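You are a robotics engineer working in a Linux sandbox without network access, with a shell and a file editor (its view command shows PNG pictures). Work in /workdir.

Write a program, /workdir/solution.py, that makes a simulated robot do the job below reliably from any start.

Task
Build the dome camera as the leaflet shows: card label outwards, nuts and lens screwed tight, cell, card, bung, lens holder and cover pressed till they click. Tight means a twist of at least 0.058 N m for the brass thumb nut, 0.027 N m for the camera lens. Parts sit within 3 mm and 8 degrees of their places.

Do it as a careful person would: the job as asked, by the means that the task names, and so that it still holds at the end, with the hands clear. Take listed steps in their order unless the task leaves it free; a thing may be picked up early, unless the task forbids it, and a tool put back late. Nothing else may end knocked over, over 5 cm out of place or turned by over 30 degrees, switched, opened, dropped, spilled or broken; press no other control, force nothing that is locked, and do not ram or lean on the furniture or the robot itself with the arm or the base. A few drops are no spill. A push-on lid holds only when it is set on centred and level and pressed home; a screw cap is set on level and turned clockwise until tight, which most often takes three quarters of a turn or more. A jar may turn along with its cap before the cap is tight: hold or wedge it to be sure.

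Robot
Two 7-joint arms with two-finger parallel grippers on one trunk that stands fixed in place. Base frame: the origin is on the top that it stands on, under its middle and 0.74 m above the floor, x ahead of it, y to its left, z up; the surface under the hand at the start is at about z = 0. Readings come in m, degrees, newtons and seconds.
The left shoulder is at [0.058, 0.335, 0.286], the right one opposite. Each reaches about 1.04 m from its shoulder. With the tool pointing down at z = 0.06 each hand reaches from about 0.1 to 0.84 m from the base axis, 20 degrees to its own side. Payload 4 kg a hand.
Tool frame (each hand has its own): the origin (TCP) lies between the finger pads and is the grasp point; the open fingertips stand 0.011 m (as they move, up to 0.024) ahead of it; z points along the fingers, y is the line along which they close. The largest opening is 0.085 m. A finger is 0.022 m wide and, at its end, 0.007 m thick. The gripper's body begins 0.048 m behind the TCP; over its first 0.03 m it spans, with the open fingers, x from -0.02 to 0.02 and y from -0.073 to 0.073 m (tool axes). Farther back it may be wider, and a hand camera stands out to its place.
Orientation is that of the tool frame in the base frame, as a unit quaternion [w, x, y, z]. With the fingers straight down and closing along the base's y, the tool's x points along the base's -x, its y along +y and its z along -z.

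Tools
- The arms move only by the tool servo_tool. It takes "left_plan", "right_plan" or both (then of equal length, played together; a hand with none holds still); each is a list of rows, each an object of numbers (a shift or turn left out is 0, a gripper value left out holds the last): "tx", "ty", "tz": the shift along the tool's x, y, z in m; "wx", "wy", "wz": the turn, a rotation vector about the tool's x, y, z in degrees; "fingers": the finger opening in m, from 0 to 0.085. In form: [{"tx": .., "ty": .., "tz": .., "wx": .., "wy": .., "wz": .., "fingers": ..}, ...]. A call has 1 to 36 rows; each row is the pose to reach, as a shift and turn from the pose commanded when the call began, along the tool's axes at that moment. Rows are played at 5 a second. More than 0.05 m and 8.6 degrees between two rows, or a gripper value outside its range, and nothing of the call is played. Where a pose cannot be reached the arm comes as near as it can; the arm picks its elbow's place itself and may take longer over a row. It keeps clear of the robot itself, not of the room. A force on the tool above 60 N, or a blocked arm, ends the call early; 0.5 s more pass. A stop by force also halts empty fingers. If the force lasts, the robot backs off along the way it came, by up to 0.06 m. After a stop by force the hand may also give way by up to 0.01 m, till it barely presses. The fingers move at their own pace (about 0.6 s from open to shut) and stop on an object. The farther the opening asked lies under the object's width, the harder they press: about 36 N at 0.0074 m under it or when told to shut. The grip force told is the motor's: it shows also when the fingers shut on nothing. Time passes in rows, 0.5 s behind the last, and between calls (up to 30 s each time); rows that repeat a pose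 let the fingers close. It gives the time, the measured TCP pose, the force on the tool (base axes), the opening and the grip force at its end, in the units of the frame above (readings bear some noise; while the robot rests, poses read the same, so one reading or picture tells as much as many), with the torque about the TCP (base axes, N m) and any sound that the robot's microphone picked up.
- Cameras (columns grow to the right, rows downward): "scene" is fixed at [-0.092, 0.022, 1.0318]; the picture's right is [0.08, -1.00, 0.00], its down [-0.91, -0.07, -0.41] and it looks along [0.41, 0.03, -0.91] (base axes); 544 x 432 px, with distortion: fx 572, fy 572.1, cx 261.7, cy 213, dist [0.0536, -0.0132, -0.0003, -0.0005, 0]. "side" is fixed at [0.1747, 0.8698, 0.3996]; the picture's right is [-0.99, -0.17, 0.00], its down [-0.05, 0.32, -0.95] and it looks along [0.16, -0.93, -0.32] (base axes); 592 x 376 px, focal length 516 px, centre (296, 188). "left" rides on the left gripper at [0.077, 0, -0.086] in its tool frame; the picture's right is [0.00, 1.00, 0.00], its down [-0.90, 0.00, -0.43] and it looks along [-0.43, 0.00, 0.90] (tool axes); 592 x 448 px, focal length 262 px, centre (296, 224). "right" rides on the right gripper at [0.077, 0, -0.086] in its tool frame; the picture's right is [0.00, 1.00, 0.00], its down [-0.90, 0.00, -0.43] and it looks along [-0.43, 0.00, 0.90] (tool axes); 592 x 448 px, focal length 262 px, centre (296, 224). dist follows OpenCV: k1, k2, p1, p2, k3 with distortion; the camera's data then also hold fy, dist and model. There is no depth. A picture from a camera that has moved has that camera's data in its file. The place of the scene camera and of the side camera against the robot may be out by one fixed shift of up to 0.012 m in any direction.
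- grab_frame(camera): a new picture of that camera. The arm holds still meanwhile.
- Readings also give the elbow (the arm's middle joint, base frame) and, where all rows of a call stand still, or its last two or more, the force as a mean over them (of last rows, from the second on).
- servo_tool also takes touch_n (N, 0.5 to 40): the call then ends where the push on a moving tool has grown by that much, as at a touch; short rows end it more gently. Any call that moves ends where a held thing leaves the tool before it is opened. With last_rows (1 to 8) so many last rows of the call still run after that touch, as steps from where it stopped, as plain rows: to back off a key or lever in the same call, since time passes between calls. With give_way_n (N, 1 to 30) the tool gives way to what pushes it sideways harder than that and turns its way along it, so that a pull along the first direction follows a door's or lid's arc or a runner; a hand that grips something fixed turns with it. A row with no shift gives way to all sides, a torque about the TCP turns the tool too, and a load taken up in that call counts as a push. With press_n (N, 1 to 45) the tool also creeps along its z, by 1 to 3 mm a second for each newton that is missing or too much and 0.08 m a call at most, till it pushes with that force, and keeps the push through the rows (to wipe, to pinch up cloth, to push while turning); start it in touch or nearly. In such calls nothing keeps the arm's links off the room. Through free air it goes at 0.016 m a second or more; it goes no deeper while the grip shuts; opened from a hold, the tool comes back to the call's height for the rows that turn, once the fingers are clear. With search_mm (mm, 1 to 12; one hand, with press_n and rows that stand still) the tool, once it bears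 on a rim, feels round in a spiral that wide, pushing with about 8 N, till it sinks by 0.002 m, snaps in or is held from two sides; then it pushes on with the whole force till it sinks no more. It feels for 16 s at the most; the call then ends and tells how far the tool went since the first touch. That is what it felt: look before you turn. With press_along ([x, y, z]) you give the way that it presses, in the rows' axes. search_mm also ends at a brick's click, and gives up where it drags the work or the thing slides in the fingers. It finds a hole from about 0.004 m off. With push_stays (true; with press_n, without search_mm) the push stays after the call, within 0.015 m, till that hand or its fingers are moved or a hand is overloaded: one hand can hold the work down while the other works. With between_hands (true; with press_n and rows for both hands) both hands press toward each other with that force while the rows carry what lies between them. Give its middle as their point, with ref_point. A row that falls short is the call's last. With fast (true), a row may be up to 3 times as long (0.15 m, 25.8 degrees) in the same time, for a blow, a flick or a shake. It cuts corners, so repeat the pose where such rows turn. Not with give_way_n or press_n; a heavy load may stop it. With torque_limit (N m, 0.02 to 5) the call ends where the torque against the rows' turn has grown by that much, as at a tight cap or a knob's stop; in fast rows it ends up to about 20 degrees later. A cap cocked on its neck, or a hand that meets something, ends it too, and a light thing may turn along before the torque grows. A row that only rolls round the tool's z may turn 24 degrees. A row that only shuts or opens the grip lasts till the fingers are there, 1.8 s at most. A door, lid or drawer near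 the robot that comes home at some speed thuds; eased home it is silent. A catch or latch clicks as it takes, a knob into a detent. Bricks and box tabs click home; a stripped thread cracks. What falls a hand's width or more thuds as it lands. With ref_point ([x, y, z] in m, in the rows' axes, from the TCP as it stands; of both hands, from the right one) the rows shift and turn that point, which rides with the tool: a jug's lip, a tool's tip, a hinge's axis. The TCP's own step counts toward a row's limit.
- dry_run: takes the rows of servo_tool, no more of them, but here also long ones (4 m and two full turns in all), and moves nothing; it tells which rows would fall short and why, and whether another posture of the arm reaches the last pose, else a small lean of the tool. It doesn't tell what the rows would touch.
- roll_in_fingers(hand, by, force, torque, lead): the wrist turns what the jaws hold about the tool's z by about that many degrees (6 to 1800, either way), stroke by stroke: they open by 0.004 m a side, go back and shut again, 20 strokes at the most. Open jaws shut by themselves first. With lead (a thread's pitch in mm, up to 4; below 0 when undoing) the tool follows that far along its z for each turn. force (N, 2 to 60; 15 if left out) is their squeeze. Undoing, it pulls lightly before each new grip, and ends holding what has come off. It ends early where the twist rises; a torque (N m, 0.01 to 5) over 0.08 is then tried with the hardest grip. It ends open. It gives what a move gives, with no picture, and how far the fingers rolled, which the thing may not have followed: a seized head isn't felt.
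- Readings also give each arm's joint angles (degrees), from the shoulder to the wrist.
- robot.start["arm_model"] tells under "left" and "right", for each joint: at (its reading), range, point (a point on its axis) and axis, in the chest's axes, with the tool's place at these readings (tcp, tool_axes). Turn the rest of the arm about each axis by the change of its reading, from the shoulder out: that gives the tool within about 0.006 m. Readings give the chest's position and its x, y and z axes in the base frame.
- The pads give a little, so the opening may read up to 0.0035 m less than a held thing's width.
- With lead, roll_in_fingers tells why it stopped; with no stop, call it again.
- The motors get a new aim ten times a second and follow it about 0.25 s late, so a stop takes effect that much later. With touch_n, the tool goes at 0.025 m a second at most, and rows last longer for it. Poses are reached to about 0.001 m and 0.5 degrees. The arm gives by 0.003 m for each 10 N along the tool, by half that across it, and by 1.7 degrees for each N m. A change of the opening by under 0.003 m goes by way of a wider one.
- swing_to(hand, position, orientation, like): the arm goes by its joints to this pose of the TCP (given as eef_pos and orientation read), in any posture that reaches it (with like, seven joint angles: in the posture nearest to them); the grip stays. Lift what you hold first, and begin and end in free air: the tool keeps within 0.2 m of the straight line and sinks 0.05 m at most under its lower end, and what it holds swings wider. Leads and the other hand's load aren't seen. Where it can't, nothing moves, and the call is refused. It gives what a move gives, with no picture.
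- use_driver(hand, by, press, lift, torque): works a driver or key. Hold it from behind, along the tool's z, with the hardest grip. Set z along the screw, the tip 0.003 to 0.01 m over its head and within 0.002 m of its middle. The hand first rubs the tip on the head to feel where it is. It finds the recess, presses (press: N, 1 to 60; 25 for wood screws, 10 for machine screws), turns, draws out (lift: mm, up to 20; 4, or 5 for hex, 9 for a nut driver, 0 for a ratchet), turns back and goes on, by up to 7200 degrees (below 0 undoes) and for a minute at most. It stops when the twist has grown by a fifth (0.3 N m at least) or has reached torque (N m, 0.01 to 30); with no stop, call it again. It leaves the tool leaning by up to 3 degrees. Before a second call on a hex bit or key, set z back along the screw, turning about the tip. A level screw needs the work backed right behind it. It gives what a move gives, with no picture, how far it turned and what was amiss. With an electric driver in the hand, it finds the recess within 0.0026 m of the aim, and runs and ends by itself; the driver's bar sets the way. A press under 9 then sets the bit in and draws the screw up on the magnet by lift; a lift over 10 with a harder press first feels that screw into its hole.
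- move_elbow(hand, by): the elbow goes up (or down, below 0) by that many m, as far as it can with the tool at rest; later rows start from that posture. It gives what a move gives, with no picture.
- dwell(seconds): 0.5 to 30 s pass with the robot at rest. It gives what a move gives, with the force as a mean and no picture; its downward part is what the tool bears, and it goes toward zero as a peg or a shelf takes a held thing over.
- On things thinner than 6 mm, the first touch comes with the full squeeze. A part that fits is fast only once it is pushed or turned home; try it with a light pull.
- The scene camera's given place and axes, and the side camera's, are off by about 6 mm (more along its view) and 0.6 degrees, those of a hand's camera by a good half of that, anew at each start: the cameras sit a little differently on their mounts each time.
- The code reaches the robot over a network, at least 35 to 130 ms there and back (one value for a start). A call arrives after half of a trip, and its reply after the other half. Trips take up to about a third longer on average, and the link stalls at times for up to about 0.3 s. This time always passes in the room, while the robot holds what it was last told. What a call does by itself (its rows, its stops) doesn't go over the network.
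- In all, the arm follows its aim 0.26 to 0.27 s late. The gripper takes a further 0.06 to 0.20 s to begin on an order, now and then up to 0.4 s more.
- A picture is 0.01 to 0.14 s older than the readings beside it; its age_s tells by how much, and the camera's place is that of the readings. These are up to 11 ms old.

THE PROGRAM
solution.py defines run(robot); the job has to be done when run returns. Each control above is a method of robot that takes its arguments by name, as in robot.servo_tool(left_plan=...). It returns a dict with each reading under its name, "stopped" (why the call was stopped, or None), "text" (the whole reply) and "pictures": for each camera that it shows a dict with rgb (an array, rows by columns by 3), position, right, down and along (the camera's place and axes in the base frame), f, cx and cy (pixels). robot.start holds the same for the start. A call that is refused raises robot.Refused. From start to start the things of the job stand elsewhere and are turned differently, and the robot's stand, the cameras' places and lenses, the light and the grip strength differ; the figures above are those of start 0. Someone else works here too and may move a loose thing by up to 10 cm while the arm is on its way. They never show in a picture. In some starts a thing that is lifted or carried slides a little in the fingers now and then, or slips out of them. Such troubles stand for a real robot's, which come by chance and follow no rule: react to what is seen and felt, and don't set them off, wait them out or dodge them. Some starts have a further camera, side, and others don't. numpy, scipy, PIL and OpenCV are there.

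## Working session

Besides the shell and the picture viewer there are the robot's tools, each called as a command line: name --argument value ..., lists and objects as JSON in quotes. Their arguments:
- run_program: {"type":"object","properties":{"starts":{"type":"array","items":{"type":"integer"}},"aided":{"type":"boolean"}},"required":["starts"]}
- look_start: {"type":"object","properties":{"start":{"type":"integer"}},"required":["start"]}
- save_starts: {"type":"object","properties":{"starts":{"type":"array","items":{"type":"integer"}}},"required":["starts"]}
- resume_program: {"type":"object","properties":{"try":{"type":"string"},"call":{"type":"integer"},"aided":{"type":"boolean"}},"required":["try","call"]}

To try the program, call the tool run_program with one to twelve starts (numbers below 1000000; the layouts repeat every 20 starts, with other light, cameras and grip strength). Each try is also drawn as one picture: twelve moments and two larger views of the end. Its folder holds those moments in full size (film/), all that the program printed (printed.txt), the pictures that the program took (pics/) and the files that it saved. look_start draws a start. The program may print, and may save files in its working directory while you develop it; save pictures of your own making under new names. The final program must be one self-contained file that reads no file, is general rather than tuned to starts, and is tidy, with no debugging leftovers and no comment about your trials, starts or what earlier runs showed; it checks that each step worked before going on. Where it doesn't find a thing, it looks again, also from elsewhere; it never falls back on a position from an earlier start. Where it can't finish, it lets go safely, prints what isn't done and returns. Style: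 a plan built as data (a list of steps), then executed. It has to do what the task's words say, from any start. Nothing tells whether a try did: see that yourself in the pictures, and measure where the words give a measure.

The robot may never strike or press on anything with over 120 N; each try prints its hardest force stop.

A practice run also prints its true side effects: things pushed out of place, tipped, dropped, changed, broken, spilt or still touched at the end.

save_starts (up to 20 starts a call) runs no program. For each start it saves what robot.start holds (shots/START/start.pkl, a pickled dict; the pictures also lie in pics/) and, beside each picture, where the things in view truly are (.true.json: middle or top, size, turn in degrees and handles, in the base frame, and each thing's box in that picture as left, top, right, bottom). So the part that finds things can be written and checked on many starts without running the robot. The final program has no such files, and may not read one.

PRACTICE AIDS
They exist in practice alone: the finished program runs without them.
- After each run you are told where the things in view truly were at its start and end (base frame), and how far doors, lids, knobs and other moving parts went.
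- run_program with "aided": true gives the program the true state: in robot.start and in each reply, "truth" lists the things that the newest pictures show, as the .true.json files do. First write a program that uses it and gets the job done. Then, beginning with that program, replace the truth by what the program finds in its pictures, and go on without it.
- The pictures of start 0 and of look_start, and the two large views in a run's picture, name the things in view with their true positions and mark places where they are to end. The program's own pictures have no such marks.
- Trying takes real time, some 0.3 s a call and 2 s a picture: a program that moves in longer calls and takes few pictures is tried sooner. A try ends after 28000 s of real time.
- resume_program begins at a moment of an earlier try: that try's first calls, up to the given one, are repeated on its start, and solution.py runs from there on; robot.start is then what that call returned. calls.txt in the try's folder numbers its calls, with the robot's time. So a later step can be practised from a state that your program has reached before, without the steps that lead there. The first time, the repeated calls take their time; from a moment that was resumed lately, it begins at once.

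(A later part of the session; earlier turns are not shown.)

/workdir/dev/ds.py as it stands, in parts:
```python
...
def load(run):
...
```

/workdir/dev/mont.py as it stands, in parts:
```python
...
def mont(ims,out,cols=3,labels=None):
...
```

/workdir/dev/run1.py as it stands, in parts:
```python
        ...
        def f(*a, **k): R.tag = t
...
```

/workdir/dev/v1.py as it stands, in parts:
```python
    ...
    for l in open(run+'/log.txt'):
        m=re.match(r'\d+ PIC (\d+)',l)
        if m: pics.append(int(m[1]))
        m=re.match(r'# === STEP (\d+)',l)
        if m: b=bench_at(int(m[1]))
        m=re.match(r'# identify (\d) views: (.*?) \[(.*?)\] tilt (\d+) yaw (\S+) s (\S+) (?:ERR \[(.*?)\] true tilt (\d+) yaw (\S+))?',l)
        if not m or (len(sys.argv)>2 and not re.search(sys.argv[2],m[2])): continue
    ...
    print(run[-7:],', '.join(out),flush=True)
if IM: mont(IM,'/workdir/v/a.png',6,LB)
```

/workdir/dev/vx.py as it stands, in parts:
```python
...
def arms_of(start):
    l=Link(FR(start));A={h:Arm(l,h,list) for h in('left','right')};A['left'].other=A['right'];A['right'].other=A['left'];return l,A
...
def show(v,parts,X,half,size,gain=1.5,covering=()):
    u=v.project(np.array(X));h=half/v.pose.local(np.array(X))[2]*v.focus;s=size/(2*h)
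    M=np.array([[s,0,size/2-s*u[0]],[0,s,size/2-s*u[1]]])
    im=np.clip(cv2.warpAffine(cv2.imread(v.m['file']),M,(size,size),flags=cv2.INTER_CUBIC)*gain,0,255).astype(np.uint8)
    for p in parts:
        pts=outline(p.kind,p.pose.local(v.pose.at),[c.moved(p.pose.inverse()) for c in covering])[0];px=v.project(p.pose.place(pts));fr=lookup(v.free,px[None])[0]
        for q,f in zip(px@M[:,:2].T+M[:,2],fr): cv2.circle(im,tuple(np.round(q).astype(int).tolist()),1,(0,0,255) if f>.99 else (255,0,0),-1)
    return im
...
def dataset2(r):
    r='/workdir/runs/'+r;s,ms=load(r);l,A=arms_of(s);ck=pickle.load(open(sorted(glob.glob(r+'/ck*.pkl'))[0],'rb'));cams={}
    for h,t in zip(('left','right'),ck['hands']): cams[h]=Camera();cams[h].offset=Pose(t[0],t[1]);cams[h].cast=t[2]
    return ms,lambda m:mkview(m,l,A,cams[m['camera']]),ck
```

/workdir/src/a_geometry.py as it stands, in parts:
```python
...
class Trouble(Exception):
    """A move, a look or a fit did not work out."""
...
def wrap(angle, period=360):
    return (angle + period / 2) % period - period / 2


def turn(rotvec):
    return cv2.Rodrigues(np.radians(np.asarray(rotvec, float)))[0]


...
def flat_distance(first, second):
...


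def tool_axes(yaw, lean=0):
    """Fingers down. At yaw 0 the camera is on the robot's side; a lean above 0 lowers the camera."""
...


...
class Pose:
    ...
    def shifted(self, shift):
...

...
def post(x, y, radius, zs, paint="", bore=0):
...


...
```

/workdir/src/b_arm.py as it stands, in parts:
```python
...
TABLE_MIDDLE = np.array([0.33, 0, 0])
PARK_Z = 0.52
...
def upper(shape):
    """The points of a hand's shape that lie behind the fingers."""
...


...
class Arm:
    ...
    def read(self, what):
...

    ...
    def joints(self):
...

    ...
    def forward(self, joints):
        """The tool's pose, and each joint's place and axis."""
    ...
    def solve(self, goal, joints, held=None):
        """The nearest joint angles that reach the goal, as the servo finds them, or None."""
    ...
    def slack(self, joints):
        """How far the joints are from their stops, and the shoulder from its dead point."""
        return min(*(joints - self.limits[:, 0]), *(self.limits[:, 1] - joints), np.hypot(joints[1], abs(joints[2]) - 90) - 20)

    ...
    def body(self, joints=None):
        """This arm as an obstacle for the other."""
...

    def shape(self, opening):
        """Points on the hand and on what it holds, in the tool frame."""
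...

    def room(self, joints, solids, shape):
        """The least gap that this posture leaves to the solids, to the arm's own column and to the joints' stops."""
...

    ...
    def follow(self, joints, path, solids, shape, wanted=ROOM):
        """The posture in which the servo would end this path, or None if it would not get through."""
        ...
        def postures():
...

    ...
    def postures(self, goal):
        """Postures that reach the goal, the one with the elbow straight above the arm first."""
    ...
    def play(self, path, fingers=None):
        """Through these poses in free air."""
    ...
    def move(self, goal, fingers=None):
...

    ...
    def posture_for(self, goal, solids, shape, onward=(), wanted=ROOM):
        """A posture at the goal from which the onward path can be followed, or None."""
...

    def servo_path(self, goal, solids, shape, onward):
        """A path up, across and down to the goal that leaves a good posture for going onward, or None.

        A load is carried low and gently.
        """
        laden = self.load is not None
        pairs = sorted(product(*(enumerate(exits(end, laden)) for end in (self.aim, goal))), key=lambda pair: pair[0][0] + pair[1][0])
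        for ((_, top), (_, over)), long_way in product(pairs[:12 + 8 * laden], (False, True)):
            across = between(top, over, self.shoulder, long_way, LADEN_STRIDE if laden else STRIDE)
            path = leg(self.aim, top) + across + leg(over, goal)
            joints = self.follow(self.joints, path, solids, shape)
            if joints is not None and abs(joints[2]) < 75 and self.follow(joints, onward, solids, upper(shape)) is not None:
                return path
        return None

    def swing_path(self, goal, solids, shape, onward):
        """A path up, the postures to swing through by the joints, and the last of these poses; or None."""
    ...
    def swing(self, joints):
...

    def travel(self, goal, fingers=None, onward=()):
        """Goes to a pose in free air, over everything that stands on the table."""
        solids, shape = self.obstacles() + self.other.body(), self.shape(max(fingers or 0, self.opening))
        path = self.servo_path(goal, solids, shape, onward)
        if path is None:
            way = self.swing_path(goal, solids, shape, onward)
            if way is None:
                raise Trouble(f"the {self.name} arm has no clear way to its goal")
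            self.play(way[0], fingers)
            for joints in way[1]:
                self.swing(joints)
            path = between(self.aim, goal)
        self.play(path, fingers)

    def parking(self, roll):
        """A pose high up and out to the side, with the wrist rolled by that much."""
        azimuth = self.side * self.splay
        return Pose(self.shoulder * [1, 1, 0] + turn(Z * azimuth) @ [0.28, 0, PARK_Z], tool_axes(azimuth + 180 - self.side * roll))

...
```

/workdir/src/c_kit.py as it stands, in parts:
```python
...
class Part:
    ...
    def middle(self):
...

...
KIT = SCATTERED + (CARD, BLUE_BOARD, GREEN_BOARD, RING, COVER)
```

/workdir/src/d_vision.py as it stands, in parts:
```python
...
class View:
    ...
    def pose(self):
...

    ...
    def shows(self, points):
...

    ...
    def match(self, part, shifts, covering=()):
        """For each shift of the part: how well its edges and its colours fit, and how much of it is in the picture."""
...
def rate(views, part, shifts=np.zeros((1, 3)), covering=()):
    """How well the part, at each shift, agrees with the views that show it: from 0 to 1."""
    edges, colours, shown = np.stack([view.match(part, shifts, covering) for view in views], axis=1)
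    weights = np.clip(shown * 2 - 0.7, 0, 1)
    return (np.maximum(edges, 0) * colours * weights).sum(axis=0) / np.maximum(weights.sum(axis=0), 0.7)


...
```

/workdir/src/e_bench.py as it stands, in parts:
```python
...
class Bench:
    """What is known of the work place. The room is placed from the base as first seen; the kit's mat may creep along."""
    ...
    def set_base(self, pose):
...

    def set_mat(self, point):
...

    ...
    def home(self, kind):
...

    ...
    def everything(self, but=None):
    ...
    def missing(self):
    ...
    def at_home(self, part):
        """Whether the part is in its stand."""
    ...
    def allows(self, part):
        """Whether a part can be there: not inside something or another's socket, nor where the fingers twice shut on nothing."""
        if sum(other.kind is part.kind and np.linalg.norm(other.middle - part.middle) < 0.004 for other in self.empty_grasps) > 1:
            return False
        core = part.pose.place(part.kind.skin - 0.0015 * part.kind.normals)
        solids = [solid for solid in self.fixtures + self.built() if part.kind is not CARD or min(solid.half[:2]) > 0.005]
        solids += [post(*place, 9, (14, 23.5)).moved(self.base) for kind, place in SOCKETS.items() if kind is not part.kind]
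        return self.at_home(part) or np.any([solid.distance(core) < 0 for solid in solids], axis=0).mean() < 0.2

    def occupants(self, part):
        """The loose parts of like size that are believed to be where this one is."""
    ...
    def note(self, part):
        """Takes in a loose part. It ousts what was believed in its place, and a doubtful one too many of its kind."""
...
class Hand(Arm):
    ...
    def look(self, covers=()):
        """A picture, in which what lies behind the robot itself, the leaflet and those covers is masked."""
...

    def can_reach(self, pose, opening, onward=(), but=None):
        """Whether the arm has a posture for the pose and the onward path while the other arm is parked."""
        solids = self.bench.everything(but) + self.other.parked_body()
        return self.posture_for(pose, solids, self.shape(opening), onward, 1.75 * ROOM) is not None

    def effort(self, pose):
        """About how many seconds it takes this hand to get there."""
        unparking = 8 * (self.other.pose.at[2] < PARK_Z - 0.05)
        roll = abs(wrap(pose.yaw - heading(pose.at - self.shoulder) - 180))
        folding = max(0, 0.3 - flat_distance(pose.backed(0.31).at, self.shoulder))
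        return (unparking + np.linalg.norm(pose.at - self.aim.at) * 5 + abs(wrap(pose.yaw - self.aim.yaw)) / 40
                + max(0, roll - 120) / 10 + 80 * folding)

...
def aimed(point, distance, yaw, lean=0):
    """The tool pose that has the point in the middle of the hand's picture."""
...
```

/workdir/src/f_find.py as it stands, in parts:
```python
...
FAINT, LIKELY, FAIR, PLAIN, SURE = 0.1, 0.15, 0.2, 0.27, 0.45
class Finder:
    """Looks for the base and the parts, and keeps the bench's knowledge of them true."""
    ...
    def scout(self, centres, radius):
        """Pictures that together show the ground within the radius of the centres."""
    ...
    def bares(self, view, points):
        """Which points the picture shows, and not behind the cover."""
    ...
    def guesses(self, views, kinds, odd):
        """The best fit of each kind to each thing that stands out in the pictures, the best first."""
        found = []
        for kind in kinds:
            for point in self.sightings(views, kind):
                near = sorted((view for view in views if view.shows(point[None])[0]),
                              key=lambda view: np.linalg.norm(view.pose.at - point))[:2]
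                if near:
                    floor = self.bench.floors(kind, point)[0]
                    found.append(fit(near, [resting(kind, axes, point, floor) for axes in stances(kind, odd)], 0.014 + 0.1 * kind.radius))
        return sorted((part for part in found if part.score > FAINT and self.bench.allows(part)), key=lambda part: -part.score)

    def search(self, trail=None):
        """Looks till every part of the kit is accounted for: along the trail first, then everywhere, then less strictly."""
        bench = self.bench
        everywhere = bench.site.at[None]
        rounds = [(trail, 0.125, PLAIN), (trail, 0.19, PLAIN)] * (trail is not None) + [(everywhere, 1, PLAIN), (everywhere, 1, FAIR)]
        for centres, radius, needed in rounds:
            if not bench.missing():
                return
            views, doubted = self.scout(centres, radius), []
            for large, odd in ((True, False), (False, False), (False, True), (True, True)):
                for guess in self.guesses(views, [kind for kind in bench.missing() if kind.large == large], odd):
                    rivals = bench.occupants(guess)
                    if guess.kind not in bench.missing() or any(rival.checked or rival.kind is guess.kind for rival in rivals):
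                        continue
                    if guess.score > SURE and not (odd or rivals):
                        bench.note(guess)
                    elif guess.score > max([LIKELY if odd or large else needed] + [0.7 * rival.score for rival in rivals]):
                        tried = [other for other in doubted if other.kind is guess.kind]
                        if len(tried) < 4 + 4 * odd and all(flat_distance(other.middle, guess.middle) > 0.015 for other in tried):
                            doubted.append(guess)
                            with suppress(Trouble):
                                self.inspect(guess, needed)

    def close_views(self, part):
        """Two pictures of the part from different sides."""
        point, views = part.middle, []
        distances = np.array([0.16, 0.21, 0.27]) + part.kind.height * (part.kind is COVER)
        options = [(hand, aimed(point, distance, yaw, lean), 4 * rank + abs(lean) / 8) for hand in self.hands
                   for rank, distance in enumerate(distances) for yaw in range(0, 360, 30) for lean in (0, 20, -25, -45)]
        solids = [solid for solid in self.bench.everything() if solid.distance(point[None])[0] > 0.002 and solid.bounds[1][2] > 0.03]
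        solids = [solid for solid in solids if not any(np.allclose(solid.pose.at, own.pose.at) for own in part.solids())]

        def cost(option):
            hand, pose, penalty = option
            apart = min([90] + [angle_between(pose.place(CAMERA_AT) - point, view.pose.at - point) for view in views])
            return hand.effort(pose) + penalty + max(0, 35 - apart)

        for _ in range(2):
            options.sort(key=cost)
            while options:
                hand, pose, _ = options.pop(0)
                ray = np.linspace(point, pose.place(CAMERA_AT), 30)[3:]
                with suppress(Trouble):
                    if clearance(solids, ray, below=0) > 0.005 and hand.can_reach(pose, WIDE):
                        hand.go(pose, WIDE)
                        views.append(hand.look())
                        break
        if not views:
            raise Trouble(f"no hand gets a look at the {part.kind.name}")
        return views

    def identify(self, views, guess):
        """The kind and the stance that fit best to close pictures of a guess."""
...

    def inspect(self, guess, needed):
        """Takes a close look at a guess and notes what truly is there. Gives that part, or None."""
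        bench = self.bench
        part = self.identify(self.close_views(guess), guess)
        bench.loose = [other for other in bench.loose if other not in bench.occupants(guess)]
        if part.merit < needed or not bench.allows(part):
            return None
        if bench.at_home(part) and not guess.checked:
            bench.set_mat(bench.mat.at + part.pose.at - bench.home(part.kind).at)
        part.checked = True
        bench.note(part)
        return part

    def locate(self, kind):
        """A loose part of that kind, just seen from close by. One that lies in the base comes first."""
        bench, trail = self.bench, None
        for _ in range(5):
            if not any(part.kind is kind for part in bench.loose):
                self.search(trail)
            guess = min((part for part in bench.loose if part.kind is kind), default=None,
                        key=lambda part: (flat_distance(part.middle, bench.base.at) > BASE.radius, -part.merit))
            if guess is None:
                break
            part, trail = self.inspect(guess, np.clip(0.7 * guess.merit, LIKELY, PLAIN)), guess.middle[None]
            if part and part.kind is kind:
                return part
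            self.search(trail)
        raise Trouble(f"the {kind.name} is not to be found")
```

```bash
cd /workdir && grep -n -B8 -A8 "arm was blocked" runs/018_start12/log.txt | cut -c1-260 | head -40; ls -la --time-style=full-iso runs/018_start12/log.txt runs/018_start3/log.txt runs/018_start16/log.txt; cat runs/018_start12/calls.txt | tail -3; grep -l "blocked\|stopped in row" runs/018_*/log.txt
```

```text
94-92 PIC 25 right close
95-93 t194 servo r 12  p [ 525.6 -367.3  192.8] yaw 149.7 tilt 0.3 F [-1.1, 0.0, -0.3] Tz 0.01 op 85.1 g 0 j3 -21 j7 -36   
96-94 t195 dwell r 0 {'seconds': 0.5} p [ 525.6 -367.3  192.8] yaw 149.7 tilt 0.3 F [0.1, 1.0, 0.0] Tz -0.02 op 85.1 g 0 j3 -21 j7 -36   
97-95 PIC 26 right close
98-# identify 2 views: cover [ 496.9 -351.3   53. ] tilt 0 yaw 0.0 s 0.51  cpu 0.6
99-96 t228 servo r 13  p [ 180.2 -229.5   64.5] yaw -150.2 tilt 20.6 F [0.4, 0.3, 0.1] Tz 0.01 op 85.1 g 0 j3 -35 j7 -34   
100-97 t229 dwell r 0 {'seconds': 0.5} p [ 180.5 -229.4   64.9] yaw -150.2 tilt 20.3 F [-0.4, -0.6, 0.5] Tz 0.01 op 85.1 g 0 j3 -35 j7 -34   
101-98 PIC 27 right close
102:99 t236 servo r 24  p [ 212.2 -259.7  129.9] yaw -30.1 tilt 16.2 F [1.1, 0.2, -0.3] Tz 0.02 op 85.1 g 0 j3 -92 j7 79 stopped in row 22 (right hand): the arm was blocked (upper arm on something outside); the commanded pose is now the measured one {'the righ
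103:# TROUBLE in travel : the right arm did not get through: stopped in row 22 (right hand): the arm was blocked (upper arm on something outside); the commanded pose is now the measured one
104-100 t237 servo r 3  p [ 246.5 -185.2  179.6] yaw -30.1 tilt 16.3 F [0.2, 1.1, -0.2] Tz -0.02 op 85.1 g 0 j3 -93 j7 77   
105-101 t250 swing r 0  p [ 168.9 -203.   179.5] yaw 90.0 tilt 25.1 F [0.5, -0.9, -0.1] Tz 0.02 op 85.1 g 0 j3 -3 j7 -164   
106-102 t251 dwell r 0 {'seconds': 0.5} p [ 168.9 -203.   179.5] yaw 90.0 tilt 25.1 F [0.1, -0.2, 0.0] Tz 0.01 op 85.1 g 0 j3 -3 j7 -164   
107-103 t252 servo r 3  p [ 169.9 -202.4   54.7] yaw 90.0 tilt 25.2 F [-0.1, -0.6, 0.2] Tz 0.02 op 85.1 g 0 j3 10 j7 -164   
108-104 t254 dwell r 0 {'seconds': 0.5} p [ 169.8 -202.3   54.7] yaw 90.0 tilt 24.9 F [0.2, -0.2, 0.3] Tz -0.02 op 85.1 g 0 j3 10 j7 -165   
109-105 PIC 28 right close
110-# identify 2 views: nut [ 170.2 -236.1    5. ] tilt 0 yaw 0.0 s 0.64 ERR [ 0.2 -0.1  0. ] true tilt 0 yaw 133 cpu 0.3
111-106 t256 servo r 6  p [ 156.2 -161.3   58. ] yaw 90.0 tilt 24.9 F [-0.4, -0.6, 0.8] Tz 0.0 op 85.1 g 0 j3 16 j7 -159   
-rw-r--r-- 1 agent agent 28724 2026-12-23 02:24:42.547907644 +0000 runs/018_start12/log.txt
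-rw-r--r-- 1 agent agent 24367 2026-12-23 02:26:13.683903551 +0000 runs/018_start16/log.txt
-rw-r--r-- 1 agent agent 11051 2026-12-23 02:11:42.095942693 +0000 runs/018_start3/log.txt
250 605.2 s servo_tool
251 607.0 s servo_tool
252 609.9 s servo_tool
runs/018_start12/log.txt
```

```bash
cd /workdir && sed -n 102p runs/018_start12/log.txt | cut -c260-900; cat dev/ds.py; cd dev; cat > b1.py <<'E'
from vx import *
s,ms=load('/workdir/runs/018_start12');l,A=arms_of(s)
m=[m for m in ms if m['index']==27][0];l.reading=m['reading'];a=A['right']
print(a.joints,a.pose.at,a.read('elbow'),a.limits.T, s['arm_model']['right']['range'])
b=Bench();b.set_base(Pose(np.array([.32,-.02,0])))
for m in ms[26:30]: print(m['index'],m['reading']['right_joint angles'],m['reading']['right_elbow'])
a.aim=a.pose;a.obstacles=b.everything
for lean in (20,):
  goal=aimed(np.array([.17,-.236,.005]),.16,-30,lean)
  so=b.everything()+a.other.body();sh=a.shape(.085)
  path=a.servo_path(goal,so,sh,());print(goal.at,None if path is None else len(path))
  j=a.joints
  for p in path or []:
    j=a.solve(p,j);print(p.at.round(3),round(p.yaw),j.round(),a.forward(j)[1][3].round(3),round(a.room(j,so,sh),4))
E
python b1.py
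```

```text
pper arm leant on something, up to 27 N': '', 'stopped in row 22 (right hand)': 'the arm was blocked (upper arm on something outside); the commanded pose is now the measured one'} the right upper arm leant on something, up to 27 N | stopped in row 22 (right hand): the arm was blocked (upper arm on something outside); the commanded pose is now the measured one
import sys,glob,pickle,cv2,numpy as np,os
sys.path.insert(0,'/workdir/dev'); from mont import mont
np.set_printoptions(precision=4,suppress=True,linewidth=170)
SHORT={'clock cell':'cell','drying capsule':'capsule','cable hole bung':'bung','memory card':'card','blue circuit board':'blue board','board spacer':'spacer','green sensor board':'green board','brass thumb nut':'nut','lens holder':'holder','night lamp ring':'ring','camera lens':'lens','lens collar':'collar','dome cover':'cover','dome camera base':'base','dome camera leaflet':'leaflet'}
def load(run):
    f=open(run+'/meta.pkl','rb');start=pickle.load(f);ms=[]
    while True:
        try: ms.append(pickle.load(f))
        except Exception: break
    fs=[p for p in sorted(glob.glob(run+'/pics/*.png'),key=lambda p:int(os.path.basename(p).split('_')[0])) if not os.path.basename(p).startswith('000_')]
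    fs=fs[len(fs)-len(ms):] if len(fs)>len(ms) else fs
    for m,p in zip(ms,fs): m['file']=p
    return start,ms[:len(fs)]
def rgb(m): return cv2.imread(m['file'])[...,::-1]
def pj(m,X):
    q=(np.array(X)-m['position'])@np.array([m['right'],m['down'],m['along']]).T
    return q[...,:2]/q[...,2:]*m['f']+[m['cx'],m['cy']],q[...,2]
def crop(m,X,half_m,size,gain=1.3):
    u,d=pj(m,X);h=half_m/d*m['f'];s=size/(2*h)
    M=np.array([[s,0,size/2-s*u[0]],[0,s,size/2-s*u[1]]])
    return np.clip(cv2.warpAffine(cv2.imread(m['file']),M,(size,size),flags=cv2.INTER_CUBIC)*gain,0,255).astype(np.uint8)
RUNS=sorted(glob.glob('/workdir/runs/00[567]_*'))
[  9.1  32.4 -35.1 138.7  22.7  36.7 -34.2] [ 0.1805 -0.2294  0.0649] [ 0.2792 -0.3023  0.6443] [[-140. -126. -105.    2. -175. -117. -175.]
 [ 140.  126.  105.  145.  175.  117.  175.]] [[-175.0, 175.0], [-126.0, 126.0], [-175.0, 175.0], [2.0, 145.0], [-175.0, 175.0], [-117.0, 117.0], [-175.0, 175.0]]
26 [-18.3, 29.4, -20.9, 91.7, 11.9, 61.1, -36.1] [0.2519, -0.4009, 0.6554]
27 [9.1, 32.4, -35.1, 138.7, 22.7, 36.7, -34.2] [0.2792, -0.3023, 0.6443]
28 [74.7, 31.6, 9.9, 137.9, 9.9, 33.8, -164.6] [0.1243, -0.1171, 0.6438]
29 [84.2, 32.7, 16.2, 131.9, 0.4, 39.6, -159.2] [0.0906, -0.1035, 0.6389]
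[ 0.1594 -0.2299  0.0628] None
```

```bash
cd /workdir/dev; python - <<'E'
s=open('b1.py').read()
s=s[:s.index('for lean in')]+'''
for lean,dist in product((0,20,-25,-45),(.16,.21,.27)):
  goal=aimed(np.array([.17,-.236,.005]),dist,-30,lean)
  so=b.everything()+a.other.body();sh=a.shape(.085)
  path=a.servo_path(goal,so,sh,());print(lean,dist,goal.at,None if path is None else len(path))
  j=a.joints
  if path and len(path)==24:
   for p in path:
    j=a.solve(p,j);print(p.at.round(3),round(p.yaw),round(180-p.tilt),j.round(),a.forward(j)[1][3].round(3),round(a.room(j,so,sh),4))
'''
open('b1.py','w').write(s)
E
python b1.py; grep -h "left_elbow\|right_elbow" -r ../runs/018_start12/calls.txt | head -2; ls ../runs/018_start12 ../runs/018_start12/film
```

```text
[  9.1  32.4 -35.1 138.7  22.7  36.7 -34.2] [ 0.1805 -0.2294  0.0649] [ 0.2792 -0.3023  0.6443] [[-140. -126. -105.    2. -175. -117. -175.]
 [ 140.  126.  105.  145.  175.  117.  175.]] [[-175.0, 175.0], [-126.0, 126.0], [-175.0, 175.0], [2.0, 145.0], [-175.0, 175.0], [-117.0, 117.0], [-175.0, 175.0]]
26 [-18.3, 29.4, -20.9, 91.7, 11.9, 61.1, -36.1] [0.2519, -0.4009, 0.6554]
27 [9.1, 32.4, -35.1, 138.7, 22.7, 36.7, -34.2] [0.2792, -0.3023, 0.6443]
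28 [74.7, 31.6, 9.9, 137.9, 9.9, 33.8, -164.6] [0.1243, -0.1171, 0.6438]
29 [84.2, 32.7, 16.2, 131.9, 0.4, 39.6, -159.2] [0.0906, -0.1035, 0.6389]
0 0.16 [ 0.1771 -0.2401  0.0635] None
0 0.21 [ 0.1585 -0.2293  0.1086] None
0 0.27 [ 0.1361 -0.2164  0.1628] None
20 0.16 [ 0.1594 -0.2299  0.0628] None
20 0.21 [ 0.1285 -0.212   0.0978] None
20 0.27 [ 0.0914 -0.1906  0.1399] None
-25 0.16 [ 0.1978 -0.2521  0.0545] None
-25 0.21 [ 0.1975 -0.2519  0.1045] None
-25 0.27 [ 0.1971 -0.2516  0.1645] None
-45 0.16 [ 0.2108 -0.2596  0.0406] None
-45 0.21 [ 0.2253 -0.2679  0.0877] 24
[ 0.18  -0.229  0.095] -150 20 [  4.  27. -40. 137.  18.  43. -30.] [ 0.248 -0.322  0.663] 0.012
[ 0.18  -0.229  0.125] -150 20 [  0.  22. -44. 135.  13.  50. -25.] [ 0.212 -0.337  0.678] 0.012
[ 0.184 -0.231  0.128] -143 19 [  0.  21. -46. 135.  15.  51. -22.] [ 0.204 -0.336  0.681] 0.012
[ 0.187 -0.233  0.132] -135 18 [  0.  19. -48. 135.  17.  51. -17.] [ 0.195 -0.337  0.684] 0.012
[ 0.19  -0.235  0.135] -128 16 [ -0.  18. -51. 136.  18.  51. -12.] [ 0.184 -0.339  0.688] 0.012
[ 0.193 -0.237  0.139] -120 15 [ -2.  16. -53. 137.  19.  51.  -7.] [ 0.172 -0.342  0.691] 0.012
[ 0.195 -0.239  0.142] -113 14 [ -4.  14. -56. 137.  20.  50.   0.] [ 0.158 -0.346  0.695] 0.012
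[ 0.198 -0.241  0.146] -105 13 [ -8.  12. -59. 138.  20.  49.   8.] [ 0.14  -0.35   0.699] 0.0107
[ 0.201 -0.244  0.149] -98 11 [-12.   9. -62. 139.  20.  48.  18.] [ 0.12  -0.352  0.702] 0.0094
[ 0.204 -0.246  0.152] -90 10 [-19.   6. -65. 140.  17.  46.  30.] [ 0.094 -0.351  0.705] 0.0081
[ 0.207 -0.249  0.156] -83 9 [-26.   2. -67. 141.  13.  44.  46.] [ 0.062 -0.341  0.707] 0.0041
[ 0.21  -0.251  0.159] -75 8 [-32.  -4. -66. 141.   5.  43.  67.] [ 0.026 -0.32   0.705] 0.0062
[ 0.212 -0.254  0.163] -68 6 [-30.  -7. -59. 141.   0.  43.  83.] [ 0.006 -0.309  0.703] 0.0056
[ 0.215 -0.256  0.166] -60 5 [-27.  -9. -52. 142.  -2.  43.  97.] [-0.003 -0.307  0.701] 0.0054
[ 0.218 -0.259  0.17 ] -53 4 [-24.  -9. -46. 141.  -4.  44. 109.] [-0.008 -0.308  0.701] 0.0057
[ 0.22  -0.262  0.173] -45 3 [-22.  -9. -41. 141.  -5.  45. 120.] [-0.008 -0.309  0.701] 0.0064
[ 0.223 -0.265  0.177] -38 1 [-21.  -9. -37. 140.  -6.  46. 130.] [-0.006 -0.312  0.701] 0.0075
[ 0.225 -0.268  0.18 ] -30 0 [-20.  -8. -34. 139.  -6.  48. 140.] [-0.002 -0.315  0.702] 0.0091
[ 0.225 -0.268  0.165] -30 8 [-21.   0. -32. 138.  -6.  47. 144.] [ 0.057 -0.336  0.707] 0.0109
[ 0.225 -0.268  0.149] -30 15 [-22.   9. -30. 136.  -6.  48. 146.] [ 0.116 -0.36   0.702] 0.012
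[ 0.225 -0.268  0.134] -30 22 [-23.  18. -29. 134.  -6.  49. 149.] [ 0.173 -0.386  0.687] 0.012
[ 0.225 -0.268  0.118] -30 30 [-24.  27. -27. 131.  -5.  51. 151.] [ 0.227 -0.412  0.664] 0.012
[ 0.225 -0.268  0.103] -30 38 [-25.  35. -26. 127.  -5.  53. 153.] [ 0.274 -0.437  0.632] 0.012
[ 0.225 -0.268  0.088] -30 45 [-26.  43. -25. 123.  -4.  57. 154.] [ 0.316 -0.459  0.594] 0.012
-45 0.27 [ 0.2427 -0.278   0.1442] None
../runs/018_start12:
calls.txt
ck00.pkl
film
film.png
log.txt
meta.pkl
pics
printed.txt
solution.py

../runs/018_start12/film:
00_0s.png
01_36s.png
02_61s.png
03_93s.png
04_111s.png
05_141s.png
06_174s.png
07_264s.png
08_336s.png
09_419s.png
10_493s.png
11_610s.png
```

```bash
cd /workdir; tail -12 runs/018_start19/log.txt | cut -c1-170; cd dev; cat > b2.py <<'E'
from vx import *
from collections import Counter
s,ms=load('/workdir/runs/018_start19');l,A=arms_of(s);ck=pickle.load(open('/workdir/runs/018_start19/ck00.pkl','rb'))
m=ms[-1];l.reading=m['reading'];a=A['right'];KINDS={k.name:k for k in KIT}
b=Bench();b.set_base(Pose(ck['site']));b.loose=[Part(KINDS[t[0]],Pose(t[1],t[2]),t[3],t[4]) for t in ck['loose']]
for h,t in zip(A.values(),ck['hands']): h.splay=t[3];h.aim=h.pose;h.obstacles=b.everything;print(h.name,h.joints,h.pose.at,h.splay)
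goal=a.parking(np.clip(a.joints[6],-140,140));so=b.everything()+a.other.body();sh=a.shape(.085)
print(goal.at,a.servo_path(goal,so,sh,()) is None,a.swing_path(goal,so,sh,()) is None,[ (j.round(),a.room(j,so,sh)) for j in a.postures(goal)])
E
python b2.py
```

```text
    seat = self.attempt(step, part)
  File "solution.py", line 1604, in attempt
    move = self.planner.choose(part, step.seat, may_stage=not seat)
  File "solution.py", line 1898, in g
    if after: note(name, after(r, *a, **k), 'cpu %.1f' % (_tm.process_time() - t0))
                         ~~~~~^^^^^^^^^^^^
TypeError: run.<locals>.<lambda>() got an unexpected keyword argument 'may_stage'

108 t239 servo r 2  p [300.3 332.   81.2] yaw -30.1 tilt 0.2 F [-0.2, 0.2, -0.1] Tz -0.01 op 85.1 g 0 j3 -16 j7 76   
109 t240 servo r 2  p [299.9 330.1 139.6] yaw -30.1 tilt 0.2 F [0.6, 0.0, 0.0] Tz 0.02 op 85.1 g 0 j3 -16 j7 77   
# TROUBLE in travel : the right arm has no clear way to its goal
# END 240.3 cpu 102.330021469
left [ 53.   -5.1  54.9  69.8   4.3 113.2  10.4] [0.3357 0.371  0.5198] 8.2132107017382
right [ 66.6  69.9 -15.9  29.   15.   82.   75.6] [0.3003 0.332  0.0813] 18.749340847018818
[ 0.3252 -0.4199  0.52  ] False False [(array([-19.,  -1.,   0.,  68.,   0., 113.,  76.]), np.float64(0.006308528627214674)), (array([ 13.,  -2.,  30.,  69.,   1., 113.,  74.]), np.float64(0.006307857080839403)), (array([-50.,  -1., -30.,  67.,  -0., 113.,  77.]), np.float64(0.0063156884954134514)), (array([ 50.,  -6.,  60.,  70.,   6., 113.,  69.]), np.float64(0.00602277925745775)), (array([-80.,   0., -60.,  67.,   0., 113.,  77.]), np.float64(0.00637252245934751))]
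```

```bash
cd /workdir/dev; cat > v2.py <<'E'
# v2.py RUN:regex ... : shows the close views of logged identify lines with the refitted model
from vx import *
import re
cv2.setNumThreads(1)
IM=[];LB=[];KINDS={k.name:k for k in KIT}
for arg in sys.argv[1:]:
    run,pat=arg.split(':');ms,mk,ck=dataset2(run);run='/workdir/runs/'+run;byi={m['index']:m for m in ms};pics=[];cks={int(f[-6:-4]):pickle.load(open(f,'rb')) for f in glob.glob(run+'/ck*.pkl')}
    def bench_at(i):
        c=cks[i];b=Bench();b.set_base(Pose(c['mat']));b.base=Pose(*c['base']);up=lambda t:Part(KINDS[t[0]],Pose(t[1],t[2]),t[3],t[4])
        b.loose=[up(p) for p in c['loose']];b.fitted=[up(p) for p in c['fitted']];return b
    b=bench_at(min(cks))
    for l in open(run+'/log.txt'):
        m=re.match(r'\d+ PIC (\d+)',l)
        if m: pics.append(int(m[1]))
        m=re.match(r'# === STEP (\d+)',l)
        if m: b=bench_at(int(m[1]))
        m=re.match(r'# identify (\d) views: (.*?) \[(.*?)\] tilt (\d+) yaw (\S+) s (\S+)',l)
        if not m or not re.search(pat,re.sub(' +',' ',l)): continue
        k=KINDS[m[2]];c=np.array(m[3].split(),float)/1e3;vs=[mk(byi[i]) for i in pics[-int(m[1]):]]
        p=Finder([],b).identify(vs,Part(k,Pose(c-Z*k.height/2,turn(Z*float(m[5])*(int(m[4])<5)))))
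        print(arg,m[2],m[6],'->',p.kind.name,p.middle,'t%d %.2f merit %.2f'%(p.pose.tilt,p.score,p.merit),[(v.match(p,np.zeros((1,3)))[:,0].round(2),round(float(np.linalg.norm(v.pose.at-p.middle)),2)) for v in vs])
        IM+=[show(v,[p]*j,p.middle,max(.022,p.kind.radius*1.5),150) for v in (vs[0],vs[-1]) for j in (0,1)];LB+=['%s %.2f'%(p.kind.name,p.score),'t%d'%p.pose.tilt,'','']
mont(IM,'/workdir/v/a.png',8,LB)
E
python v2.py '018_start12:s 0.41|s 0.27|s 0.24' '018_start6:nut.*s 0.(33|42|24)' '018_start16:lens .*s 0.(31|48|27)'
```

```text
018_start12:s 0.41|s 0.27|s 0.24 cell 0.24 -> cell [0.3213 0.032  0.0267] t0 0.23 merit 0.23 [(array([0.17, 0.65, 1.  ]), 0.17), (array([0.47, 0.68, 1.  ]), 0.16)]
018_start12:s 0.41|s 0.27|s 0.24 lens holder 0.27 -> cell [ 0.3226 -0.0589  0.0284] t25 0.25 merit 0.17 [(array([-0.04,  0.63,  1.  ]), 0.17), (array([0.64, 0.78, 1.  ]), 0.17)]
018_start12:s 0.41|s 0.27|s 0.24 cell 0.41 -> cell [ 0.3365 -0.1522  0.037 ] t25 0.41 merit 0.28 [(array([0.86, 0.93, 1.  ]), 0.16), (array([0.18, 0.11, 1.  ]), 0.16)]
018_start12:s 0.41|s 0.27|s 0.24 cell 0.41 -> cell [ 0.3365 -0.1522  0.037 ] t25 0.41 merit 0.28 [(array([0.16, 0.11, 1.  ]), 0.17), (array([0.86, 0.94, 1.  ]), 0.17)]
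018_start6:nut.*s 0.(33|42|24) nut 0.33 -> nut [ 0.4677 -0.4313  0.0068] t90 0.33 merit 0.27 [(array([0.55, 0.61, 1.  ]), 0.16), (array([0.55, 0.59, 1.  ]), 0.16)]
018_start6:nut.*s 0.(33|42|24) nut 0.24 -> nut [0.285  0.0474 0.0239] t0 0.25 merit 0.25 [(array([0.32, 0.77, 1.  ]), 0.16), (array([0.33, 0.76, 1.  ]), 0.16)]
018_start6:nut.*s 0.(33|42|24) nut 0.42 -> nut [ 0.4678 -0.4313  0.0067] t90 0.42 merit 0.33 [(array([0.59, 0.66, 1.  ]), 0.16), (array([0.61, 0.72, 1.  ]), 0.16)]
018_start16:lens .*s 0.(31|48|27) lens 0.31 -> lens [ 0.1627 -0.1611  0.0105] t180 0.31 merit 0.25 [(array([0.59, 0.39, 1.  ]), 0.16), (array([0.7 , 0.58, 1.  ]), 0.16)]
018_start16:lens .*s 0.(31|48|27) lens 0.27 -> lens [ 0.4355 -0.4589  0.0659] t90 0.26 merit 0.21 [(array([0.58, 0.72, 1.  ]), 0.16), (array([0.2 , 0.54, 1.  ]), 0.16)]
018_start16:lens .*s 0.(31|48|27) lens 0.48 -> lens [ 0.1626 -0.1613  0.0105] t180 0.48 merit 0.38 [(array([0.7, 0.7, 1. ]), 0.17), (array([0.7 , 0.65, 1.  ]), 0.17)]
```

View /workdir/v/a.png

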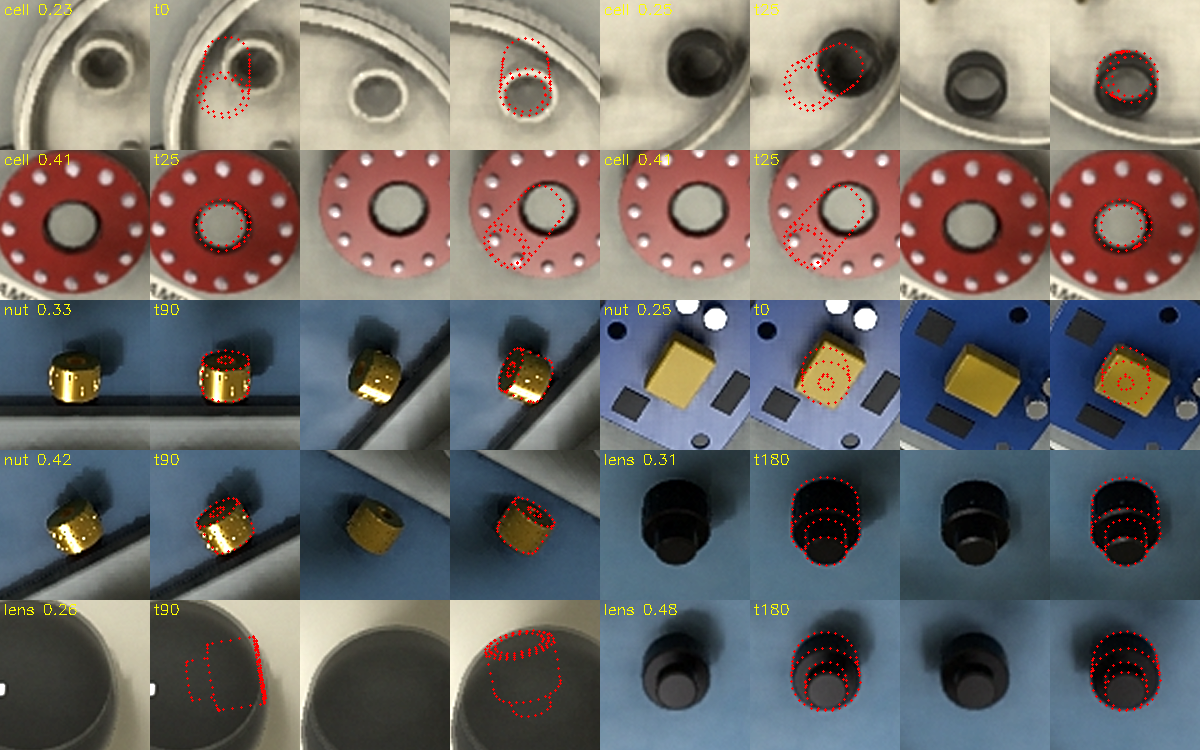

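```bash
cd /workdir && python - <<'E'
def sub(p,a,b):
    s=open(p).read();assert s.count(a)==1,(p,a,s.count(a));open(p,'w').write(s.replace(a,b))
sub('src/d_vision.py','''    """How well the part, at each shift, agrees with the views that show it: from 0 to 1."""''','''    """How well the part, at each shift, agrees with all the views that show it: from 0 to 1."""''')
sub('src/d_vision.py','''    return (np.maximum(edges, 0) * colours * weights).sum(axis=0) / np.maximum(weights.sum(axis=0), 0.7)
''','''    total = weights.sum(axis=0) + 1e-6
    mean = np.exp((np.log(np.maximum(edges, 0) * colours + 0.02) * weights).sum(axis=0) / total) - 0.02
    return mean * np.minimum(total / 0.7, 1)
''')
sub('src/e_bench.py','''        solids += [post(*place''','''        solids += [solid for other in self.loose if other.kind.large and other.kind is not part.kind for solid in other.solids()]
        solids += [post(*place''')
sub('src/e_bench.py','''    def can_reach(self, pose, opening, onward=(), but=None):
        """Whether the arm has a posture for the pose and the onward path while the other arm is parked."""
''','''    def can_reach(self, pose, opening, onward=None, but=None):
        """Whether the arm has a posture for the pose and the onward path, by default straight up, while the other is parked."""
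        onward = onward or [pose.shifted(Z * 0.06)]
''')
sub('src/e_bench.py','''        return (unparking + np.linalg.norm(pose.at - self.aim.at) * 5 + abs(wrap(pose.yaw - self.aim.yaw)) / 40
                + max(0, roll - 120) / 10 + 80 * folding)''','''        crossing = max(0, -self.side * pose.at[1] - 0.1)
        return (unparking + np.linalg.norm(pose.at - self.aim.at) * 5 + abs(wrap(pose.yaw - self.aim.yaw)) / 40
                + max(0, roll - 120) / 10 + 80 * folding + 60 * crossing)''')
sub('src/b_arm.py','abs(joints[2]) - 90) - 20)','abs(joints[2]) - 90) - 27)')
sub('src/b_arm.py','''            joints = self.follow(self.joints, path, solids, shape)
            if joints is not None and abs(joints[2]) < 75 and self.follow(joints, onward, solids, upper(shape)) is not None:
                return path
        return None
''','''            if self.leads_on(path, solids, shape, onward):
                return path
        return None

    def leads_on(self, path, solids, shape, onward):
        joints = self.follow(self.joints, path, solids, shape)
        return joints is not None and abs(joints[2]) < 75 and self.follow(joints, onward, solids, upper(shape)) is not None

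    def stretch(self, path):
        """For how many rows of the path the elbow stays about where it is."""
        joints = self.joints
        for count, pose in enumerate(path, 1):
            joints = self.solve(pose, joints)
            if joints is None or abs(joints[2] - self.joints[2]) > (20 if abs(joints[2]) < 45 else 9):
                return count
        return len(path)
''')
s=open('src/b_arm.py').read()
a=s.index("    def travel(self, goal");b=s.index("    def parking(self")
s=s[:a]+'''    def travel(self, goal, fingers=None, onward=(), detour=True):
        """Goes to a pose in free air, over everything that stands on the table.

        The servo picks the elbow's place itself, so the way is checked anew whenever the elbow has come round a bit.
        """
        solids, shape, path = self.obstacles() + self.other.body(), self.shape(max(fingers or 0, self.opening)), None
        for _ in range(25):
            if not (path and self.leads_on(path, solids, shape, onward)):
                path = self.servo_path(goal, solids, shape, onward)
            if path is None:
                break
            count = self.stretch(path)
            self.play(path[:count], fingers)
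            path = path[count:]
            if not path:
                return
        way = self.swing_path(goal, solids, shape, onward)
        if way:
            self.play(way[0], fingers)
            for joints in way[1]:
                self.swing(joints)
            self.move(goal, fingers)
        elif detour and self.posture_for(goal, solids, shape, onward) is not None:
            self.travel(Pose(TABLE_MIDDLE + [0.04, 0.2 * self.side, 0.2], tool_axes(self.aim.yaw)), fingers, detour=False)
            self.travel(goal, fingers, onward, detour=False)
        else:
            raise Trouble(f"the {self.name} arm has no clear way to its goal")

'''+s[b:]
a=s.index("    def parking(self")
s=s[:a]+'''    def parking(self, roll=None):
        """A pose high up and out to the side, with the wrist rolled by that much, or about as it is now."""
        azimuth, roll = self.side * self.splay, np.clip(self.joints[6], -140, 140) if roll is None else roll
        return Pose(self.shoulder * [1, 1, 0] + turn(Z * azimuth) @ [0.28, 0, PARK_Z], tool_axes(azimuth + 180 - self.side * roll))

    @property
    def parked(self):
        return np.linalg.norm(self.pose.at - self.parking().at) < 0.03

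    def parked_body(self):
        return self.body(None if self.parked else next(self.postures(self.parking())))

    def park(self):
        """Goes out of the other arm's way."""
        if not self.parked:
            self.travel(self.parking())
'''
open('src/b_arm.py','w').write(s)
sub('src/e_bench.py',"unparking = 8 * (self.other.pose.at[2] < PARK_Z - 0.05)","parking = 8 * (self.other.aim.at[2] < PARK_Z - 0.05)")
sub('src/e_bench.py',"return (unparking +","return (parking +")
s=open('src/f_find.py').read()
a=s.index("    def search(self");b=s.index("    def close_views")
s=s[:a]+'''    def search(self, trail=None):
        """Looks till every part of the kit is accounted for: along the trail first, then everywhere, then less strictly."""
        everywhere = self.bench.site.at[None]
        rounds = [(trail, 0.125, PLAIN), (trail, 0.19, PLAIN)] * (trail is not None) + [(everywhere, 1, PLAIN), (everywhere, 1, FAIR)]
        for centres, radius, needed in rounds:
            if self.bench.missing():
                self.sift(self.scout(centres, radius), needed)

    def sift(self, views, needed, chase=True):
        """Notes the missing parts that the pictures show, the doubtful ones after a close look.

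        If something seen plainly has gone by then, it is looked for round about.
        """
        bench, doubted = self.bench, []
        for large, odd in ((True, False), (False, False), (False, True), (True, True)):
            for guess in self.guesses(views, [kind for kind in bench.missing() if kind.large == large], odd):
                rivals, tried = bench.occupants(guess), [other for other in doubted if other.kind is guess.kind]
                if guess.kind not in bench.missing() or any(rival.checked or rival.kind is guess.kind for rival in rivals):
                    continue
                if guess.score > SURE and not (odd or rivals):
                    bench.note(guess)
                elif (guess.score > max([LIKELY if odd or large else FAIR] + [0.7 * rival.score for rival in rivals])
                      and len(tried) < 4 + 4 * odd and all(flat_distance(other.middle, guess.middle) > 0.015 for other in tried)):
                    doubted.append(guess)
                    with suppress(Trouble):
                        if self.inspect(guess, needed).score < FAINT and guess.score > 0.3 and chase:
                            self.sift(self.scout(guess.middle[None], 0.125), needed, chase=False)

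'''+s[b:]
a=s.index("    def inspect(self")
s=s[:a]+'''    def inspect(self, guess, needed):
        """Takes a close look at a guess. Gives what fits best there; if that is good enough, it is noted as checked."""
        bench = self.bench
        part = self.identify(self.close_views(guess), guess)
        bench.loose = [other for other in bench.loose if other is not guess]
        part.checked = part.merit > needed and bench.allows(part)
        if part.checked:
            if bench.at_home(part) and not guess.checked:
                bench.set_mat(bench.mat.at + part.pose.at - bench.home(part.kind).at)
            bench.note(part)
        return part

'''+s[s.index("    def locate(self"):]
s=s.replace("if part and part.kind is kind:","if part.checked and part.kind is kind:")
s=s.replace("near = sorted((view for view in views if view.shows(point[None])[0]),","near = sorted((view for view in views if self.bares(view, point[None])[0]),")
open('src/f_find.py','w').write(s)
E
cd dev; (python v1.py '011_*' > ../v/v1a.txt 2>&1 &); python v1.py '018_*' . 0.2; sleep 20; cat ../v/v1a.txt
```

```text
start10 cover 0.50>0.50 t0, nut 0.47>0.35 t90 e[ 0.3 -0.  -0.2]/t90
start12 cover 0.51>0.51 t0, **lens 0.01>0.01 t90, **cell 0.24>lens holder 0.22 t0, collar 0.64>0.43 t29 e[0.6 0.4 0.4]/t30, **lens holder 0.27>collar 0.12 t0, **lens holder 0.14>spacer 0.09 t0, **lens 0.09>0.06 t0, **lens 0.10>0.06 t90, **spacer 0.09>cell 0.03 t0, **cell 0.20>0.31 t15, **collar 0.03>0.02 t0, **cell 0.41>spacer 0.21 t0
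start13 
start15 **spacer 0.07>0.06 t0, **lens holder 0.12>0.07 t90, **spacer 0.15>0.16 t90, **bung 0.13>cell 0.00 t0 NO, **lens holder 0.07>collar 0.05 t90, **lens holder 0.11>cell 0.52 t0, **spacer 0.21>0.14 t90, **lens holder 0.12>bung 0.10 t0
start16 **collar 0.09>0.06 t0, lens 0.31>0.24 t180 e[-0.3 -0.1 -0.5]/t180, **lens 0.27>cell 0.00 t0 NO, **lens 0.08>spacer 0.09 t90, **cell 0.06>0.06 t25, **lens 0.09>0.04 t90, **lens 0.09>spacer 0.13 t90, **lens 0.16>spacer 0.20 t90, **collar 0.03>0.02 t25
start17 spacer 0.55>0.44 t90 e[-0.6 -0.1  0. ]/t90, capsule 0.46>0.37 t90 e[0.  0.  0.5]/t90
start18 **cell 0.04>spacer 0.03 t90
start19 cover 0.48>0.48 t0, collar 0.51>0.34 t25 e[ 0.6 -0.2  0.7]/t21
_start3 nut 0.44>0.34 t90 e[-0.2  0.4 -0.3]/t90
_start5 
_start6 nut 0.33>0.27 t90 e[-0.3 -0.3 -0.2]/t90, lens holder 0.41>0.41 t0, **spacer 0.17>0.17 t0, spacer 0.51>0.40 t90 e[ 0.2 -0.2  0. ]/t90, **nut 0.24>cell 0.03 t0, **nut 0.11>0.06 t90, **nut 0.02>0.01 t90, **nut 0.01>0.01 t90, **nut 0.08>0.04 t90, **nut 0.13>0.13 t0
_start7 nut 0.42>0.33 t90 e[-0.5 -0.4 -0.3]/t90, lens holder 0.42>0.42 t0
_start0 **cell 0.02>0.01 t90, **spacer 0.20>0.15 t90, **cell 0.43>lens holder 0.20 t0, **bung 0.30>lens holder 0.19 t0, **cell 0.33>collar 0.02 t25, **spacer 0.40>collar 0.01 t0, **bung 0.28>collar 0.12 t0, **spacer 0.28>lens holder 0.22 t0, **lens holder 0.23>cell 0.13 t0, **spacer 0.34>lens holder 0.08 t0, **spacer 0.32>cell 0.00 t0 NO, **spacer 0.29>0.29 t90, **bung 0.16>0.13 t0, **cell 0.19>0.20 t0, **spacer 0.29>lens holder 0.21 t0, **bung 0.32>collar 0.10 t0, **spacer 0.15>0.16 t90, **spacer 0.31>0.23 t90, **cell 0.11>0.05 t0, **cell 0.14>spacer 0.17 t90, **spacer 0.27>0.18 t90, cell 0.33>0.43 t90 e[ 0.2 -1.  -1. ]/t90, **bung 0.33>collar 0.11 t0, **cell 0.31>collar 0.10 t0, card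 0.39>0.66 t0, blue board 0.31>0.68 t0
_start1 lens holder 0.37>0.40 t0, card 0.40>0.71 t0, blue board 0.35>0.65 t0, green board 0.23>0.55 t0, lamp ring 0.61>0.50 t0, cover 0.46>0.50 t5 e[ 1.3 -1.3 -2.8]/tNone
start11 lens holder 0.45>0.46 t0, card 0.46>0.65 t0, blue board 0.43>0.67 t0, green board 0.28>0.60 t0, lamp ring 0.66>0.53 t0, lamp ring 0.24>0.27 t0, cover 0.57>0.55 t0
start14 **cell 0.39>lens holder 0.20 t0, **spacer 0.22>lens holder 0.17 t0, bung 0.43>0.43 t0, card 0.47>0.60 t0, blue board 0.33>0.69 t0, green board 0.36>0.57 t0
_start2 lens holder 0.40>0.39 t0, **spacer 0.27>lens holder 0.20 t0, **cell 0.12>spacer 0.17 t0, **spacer 0.19>bung 0.11 t0, **lens holder 0.23>collar 0.10 t0, **cell 0.13>spacer 0.07 t90, **spacer 0.16>0.12 t90, **cell 0.15>spacer 0.26 t78 NO, card 0.36>0.71 t0, card 0.37>0.46 t140 e[-0.5 -4.9  1. ]/t49
```

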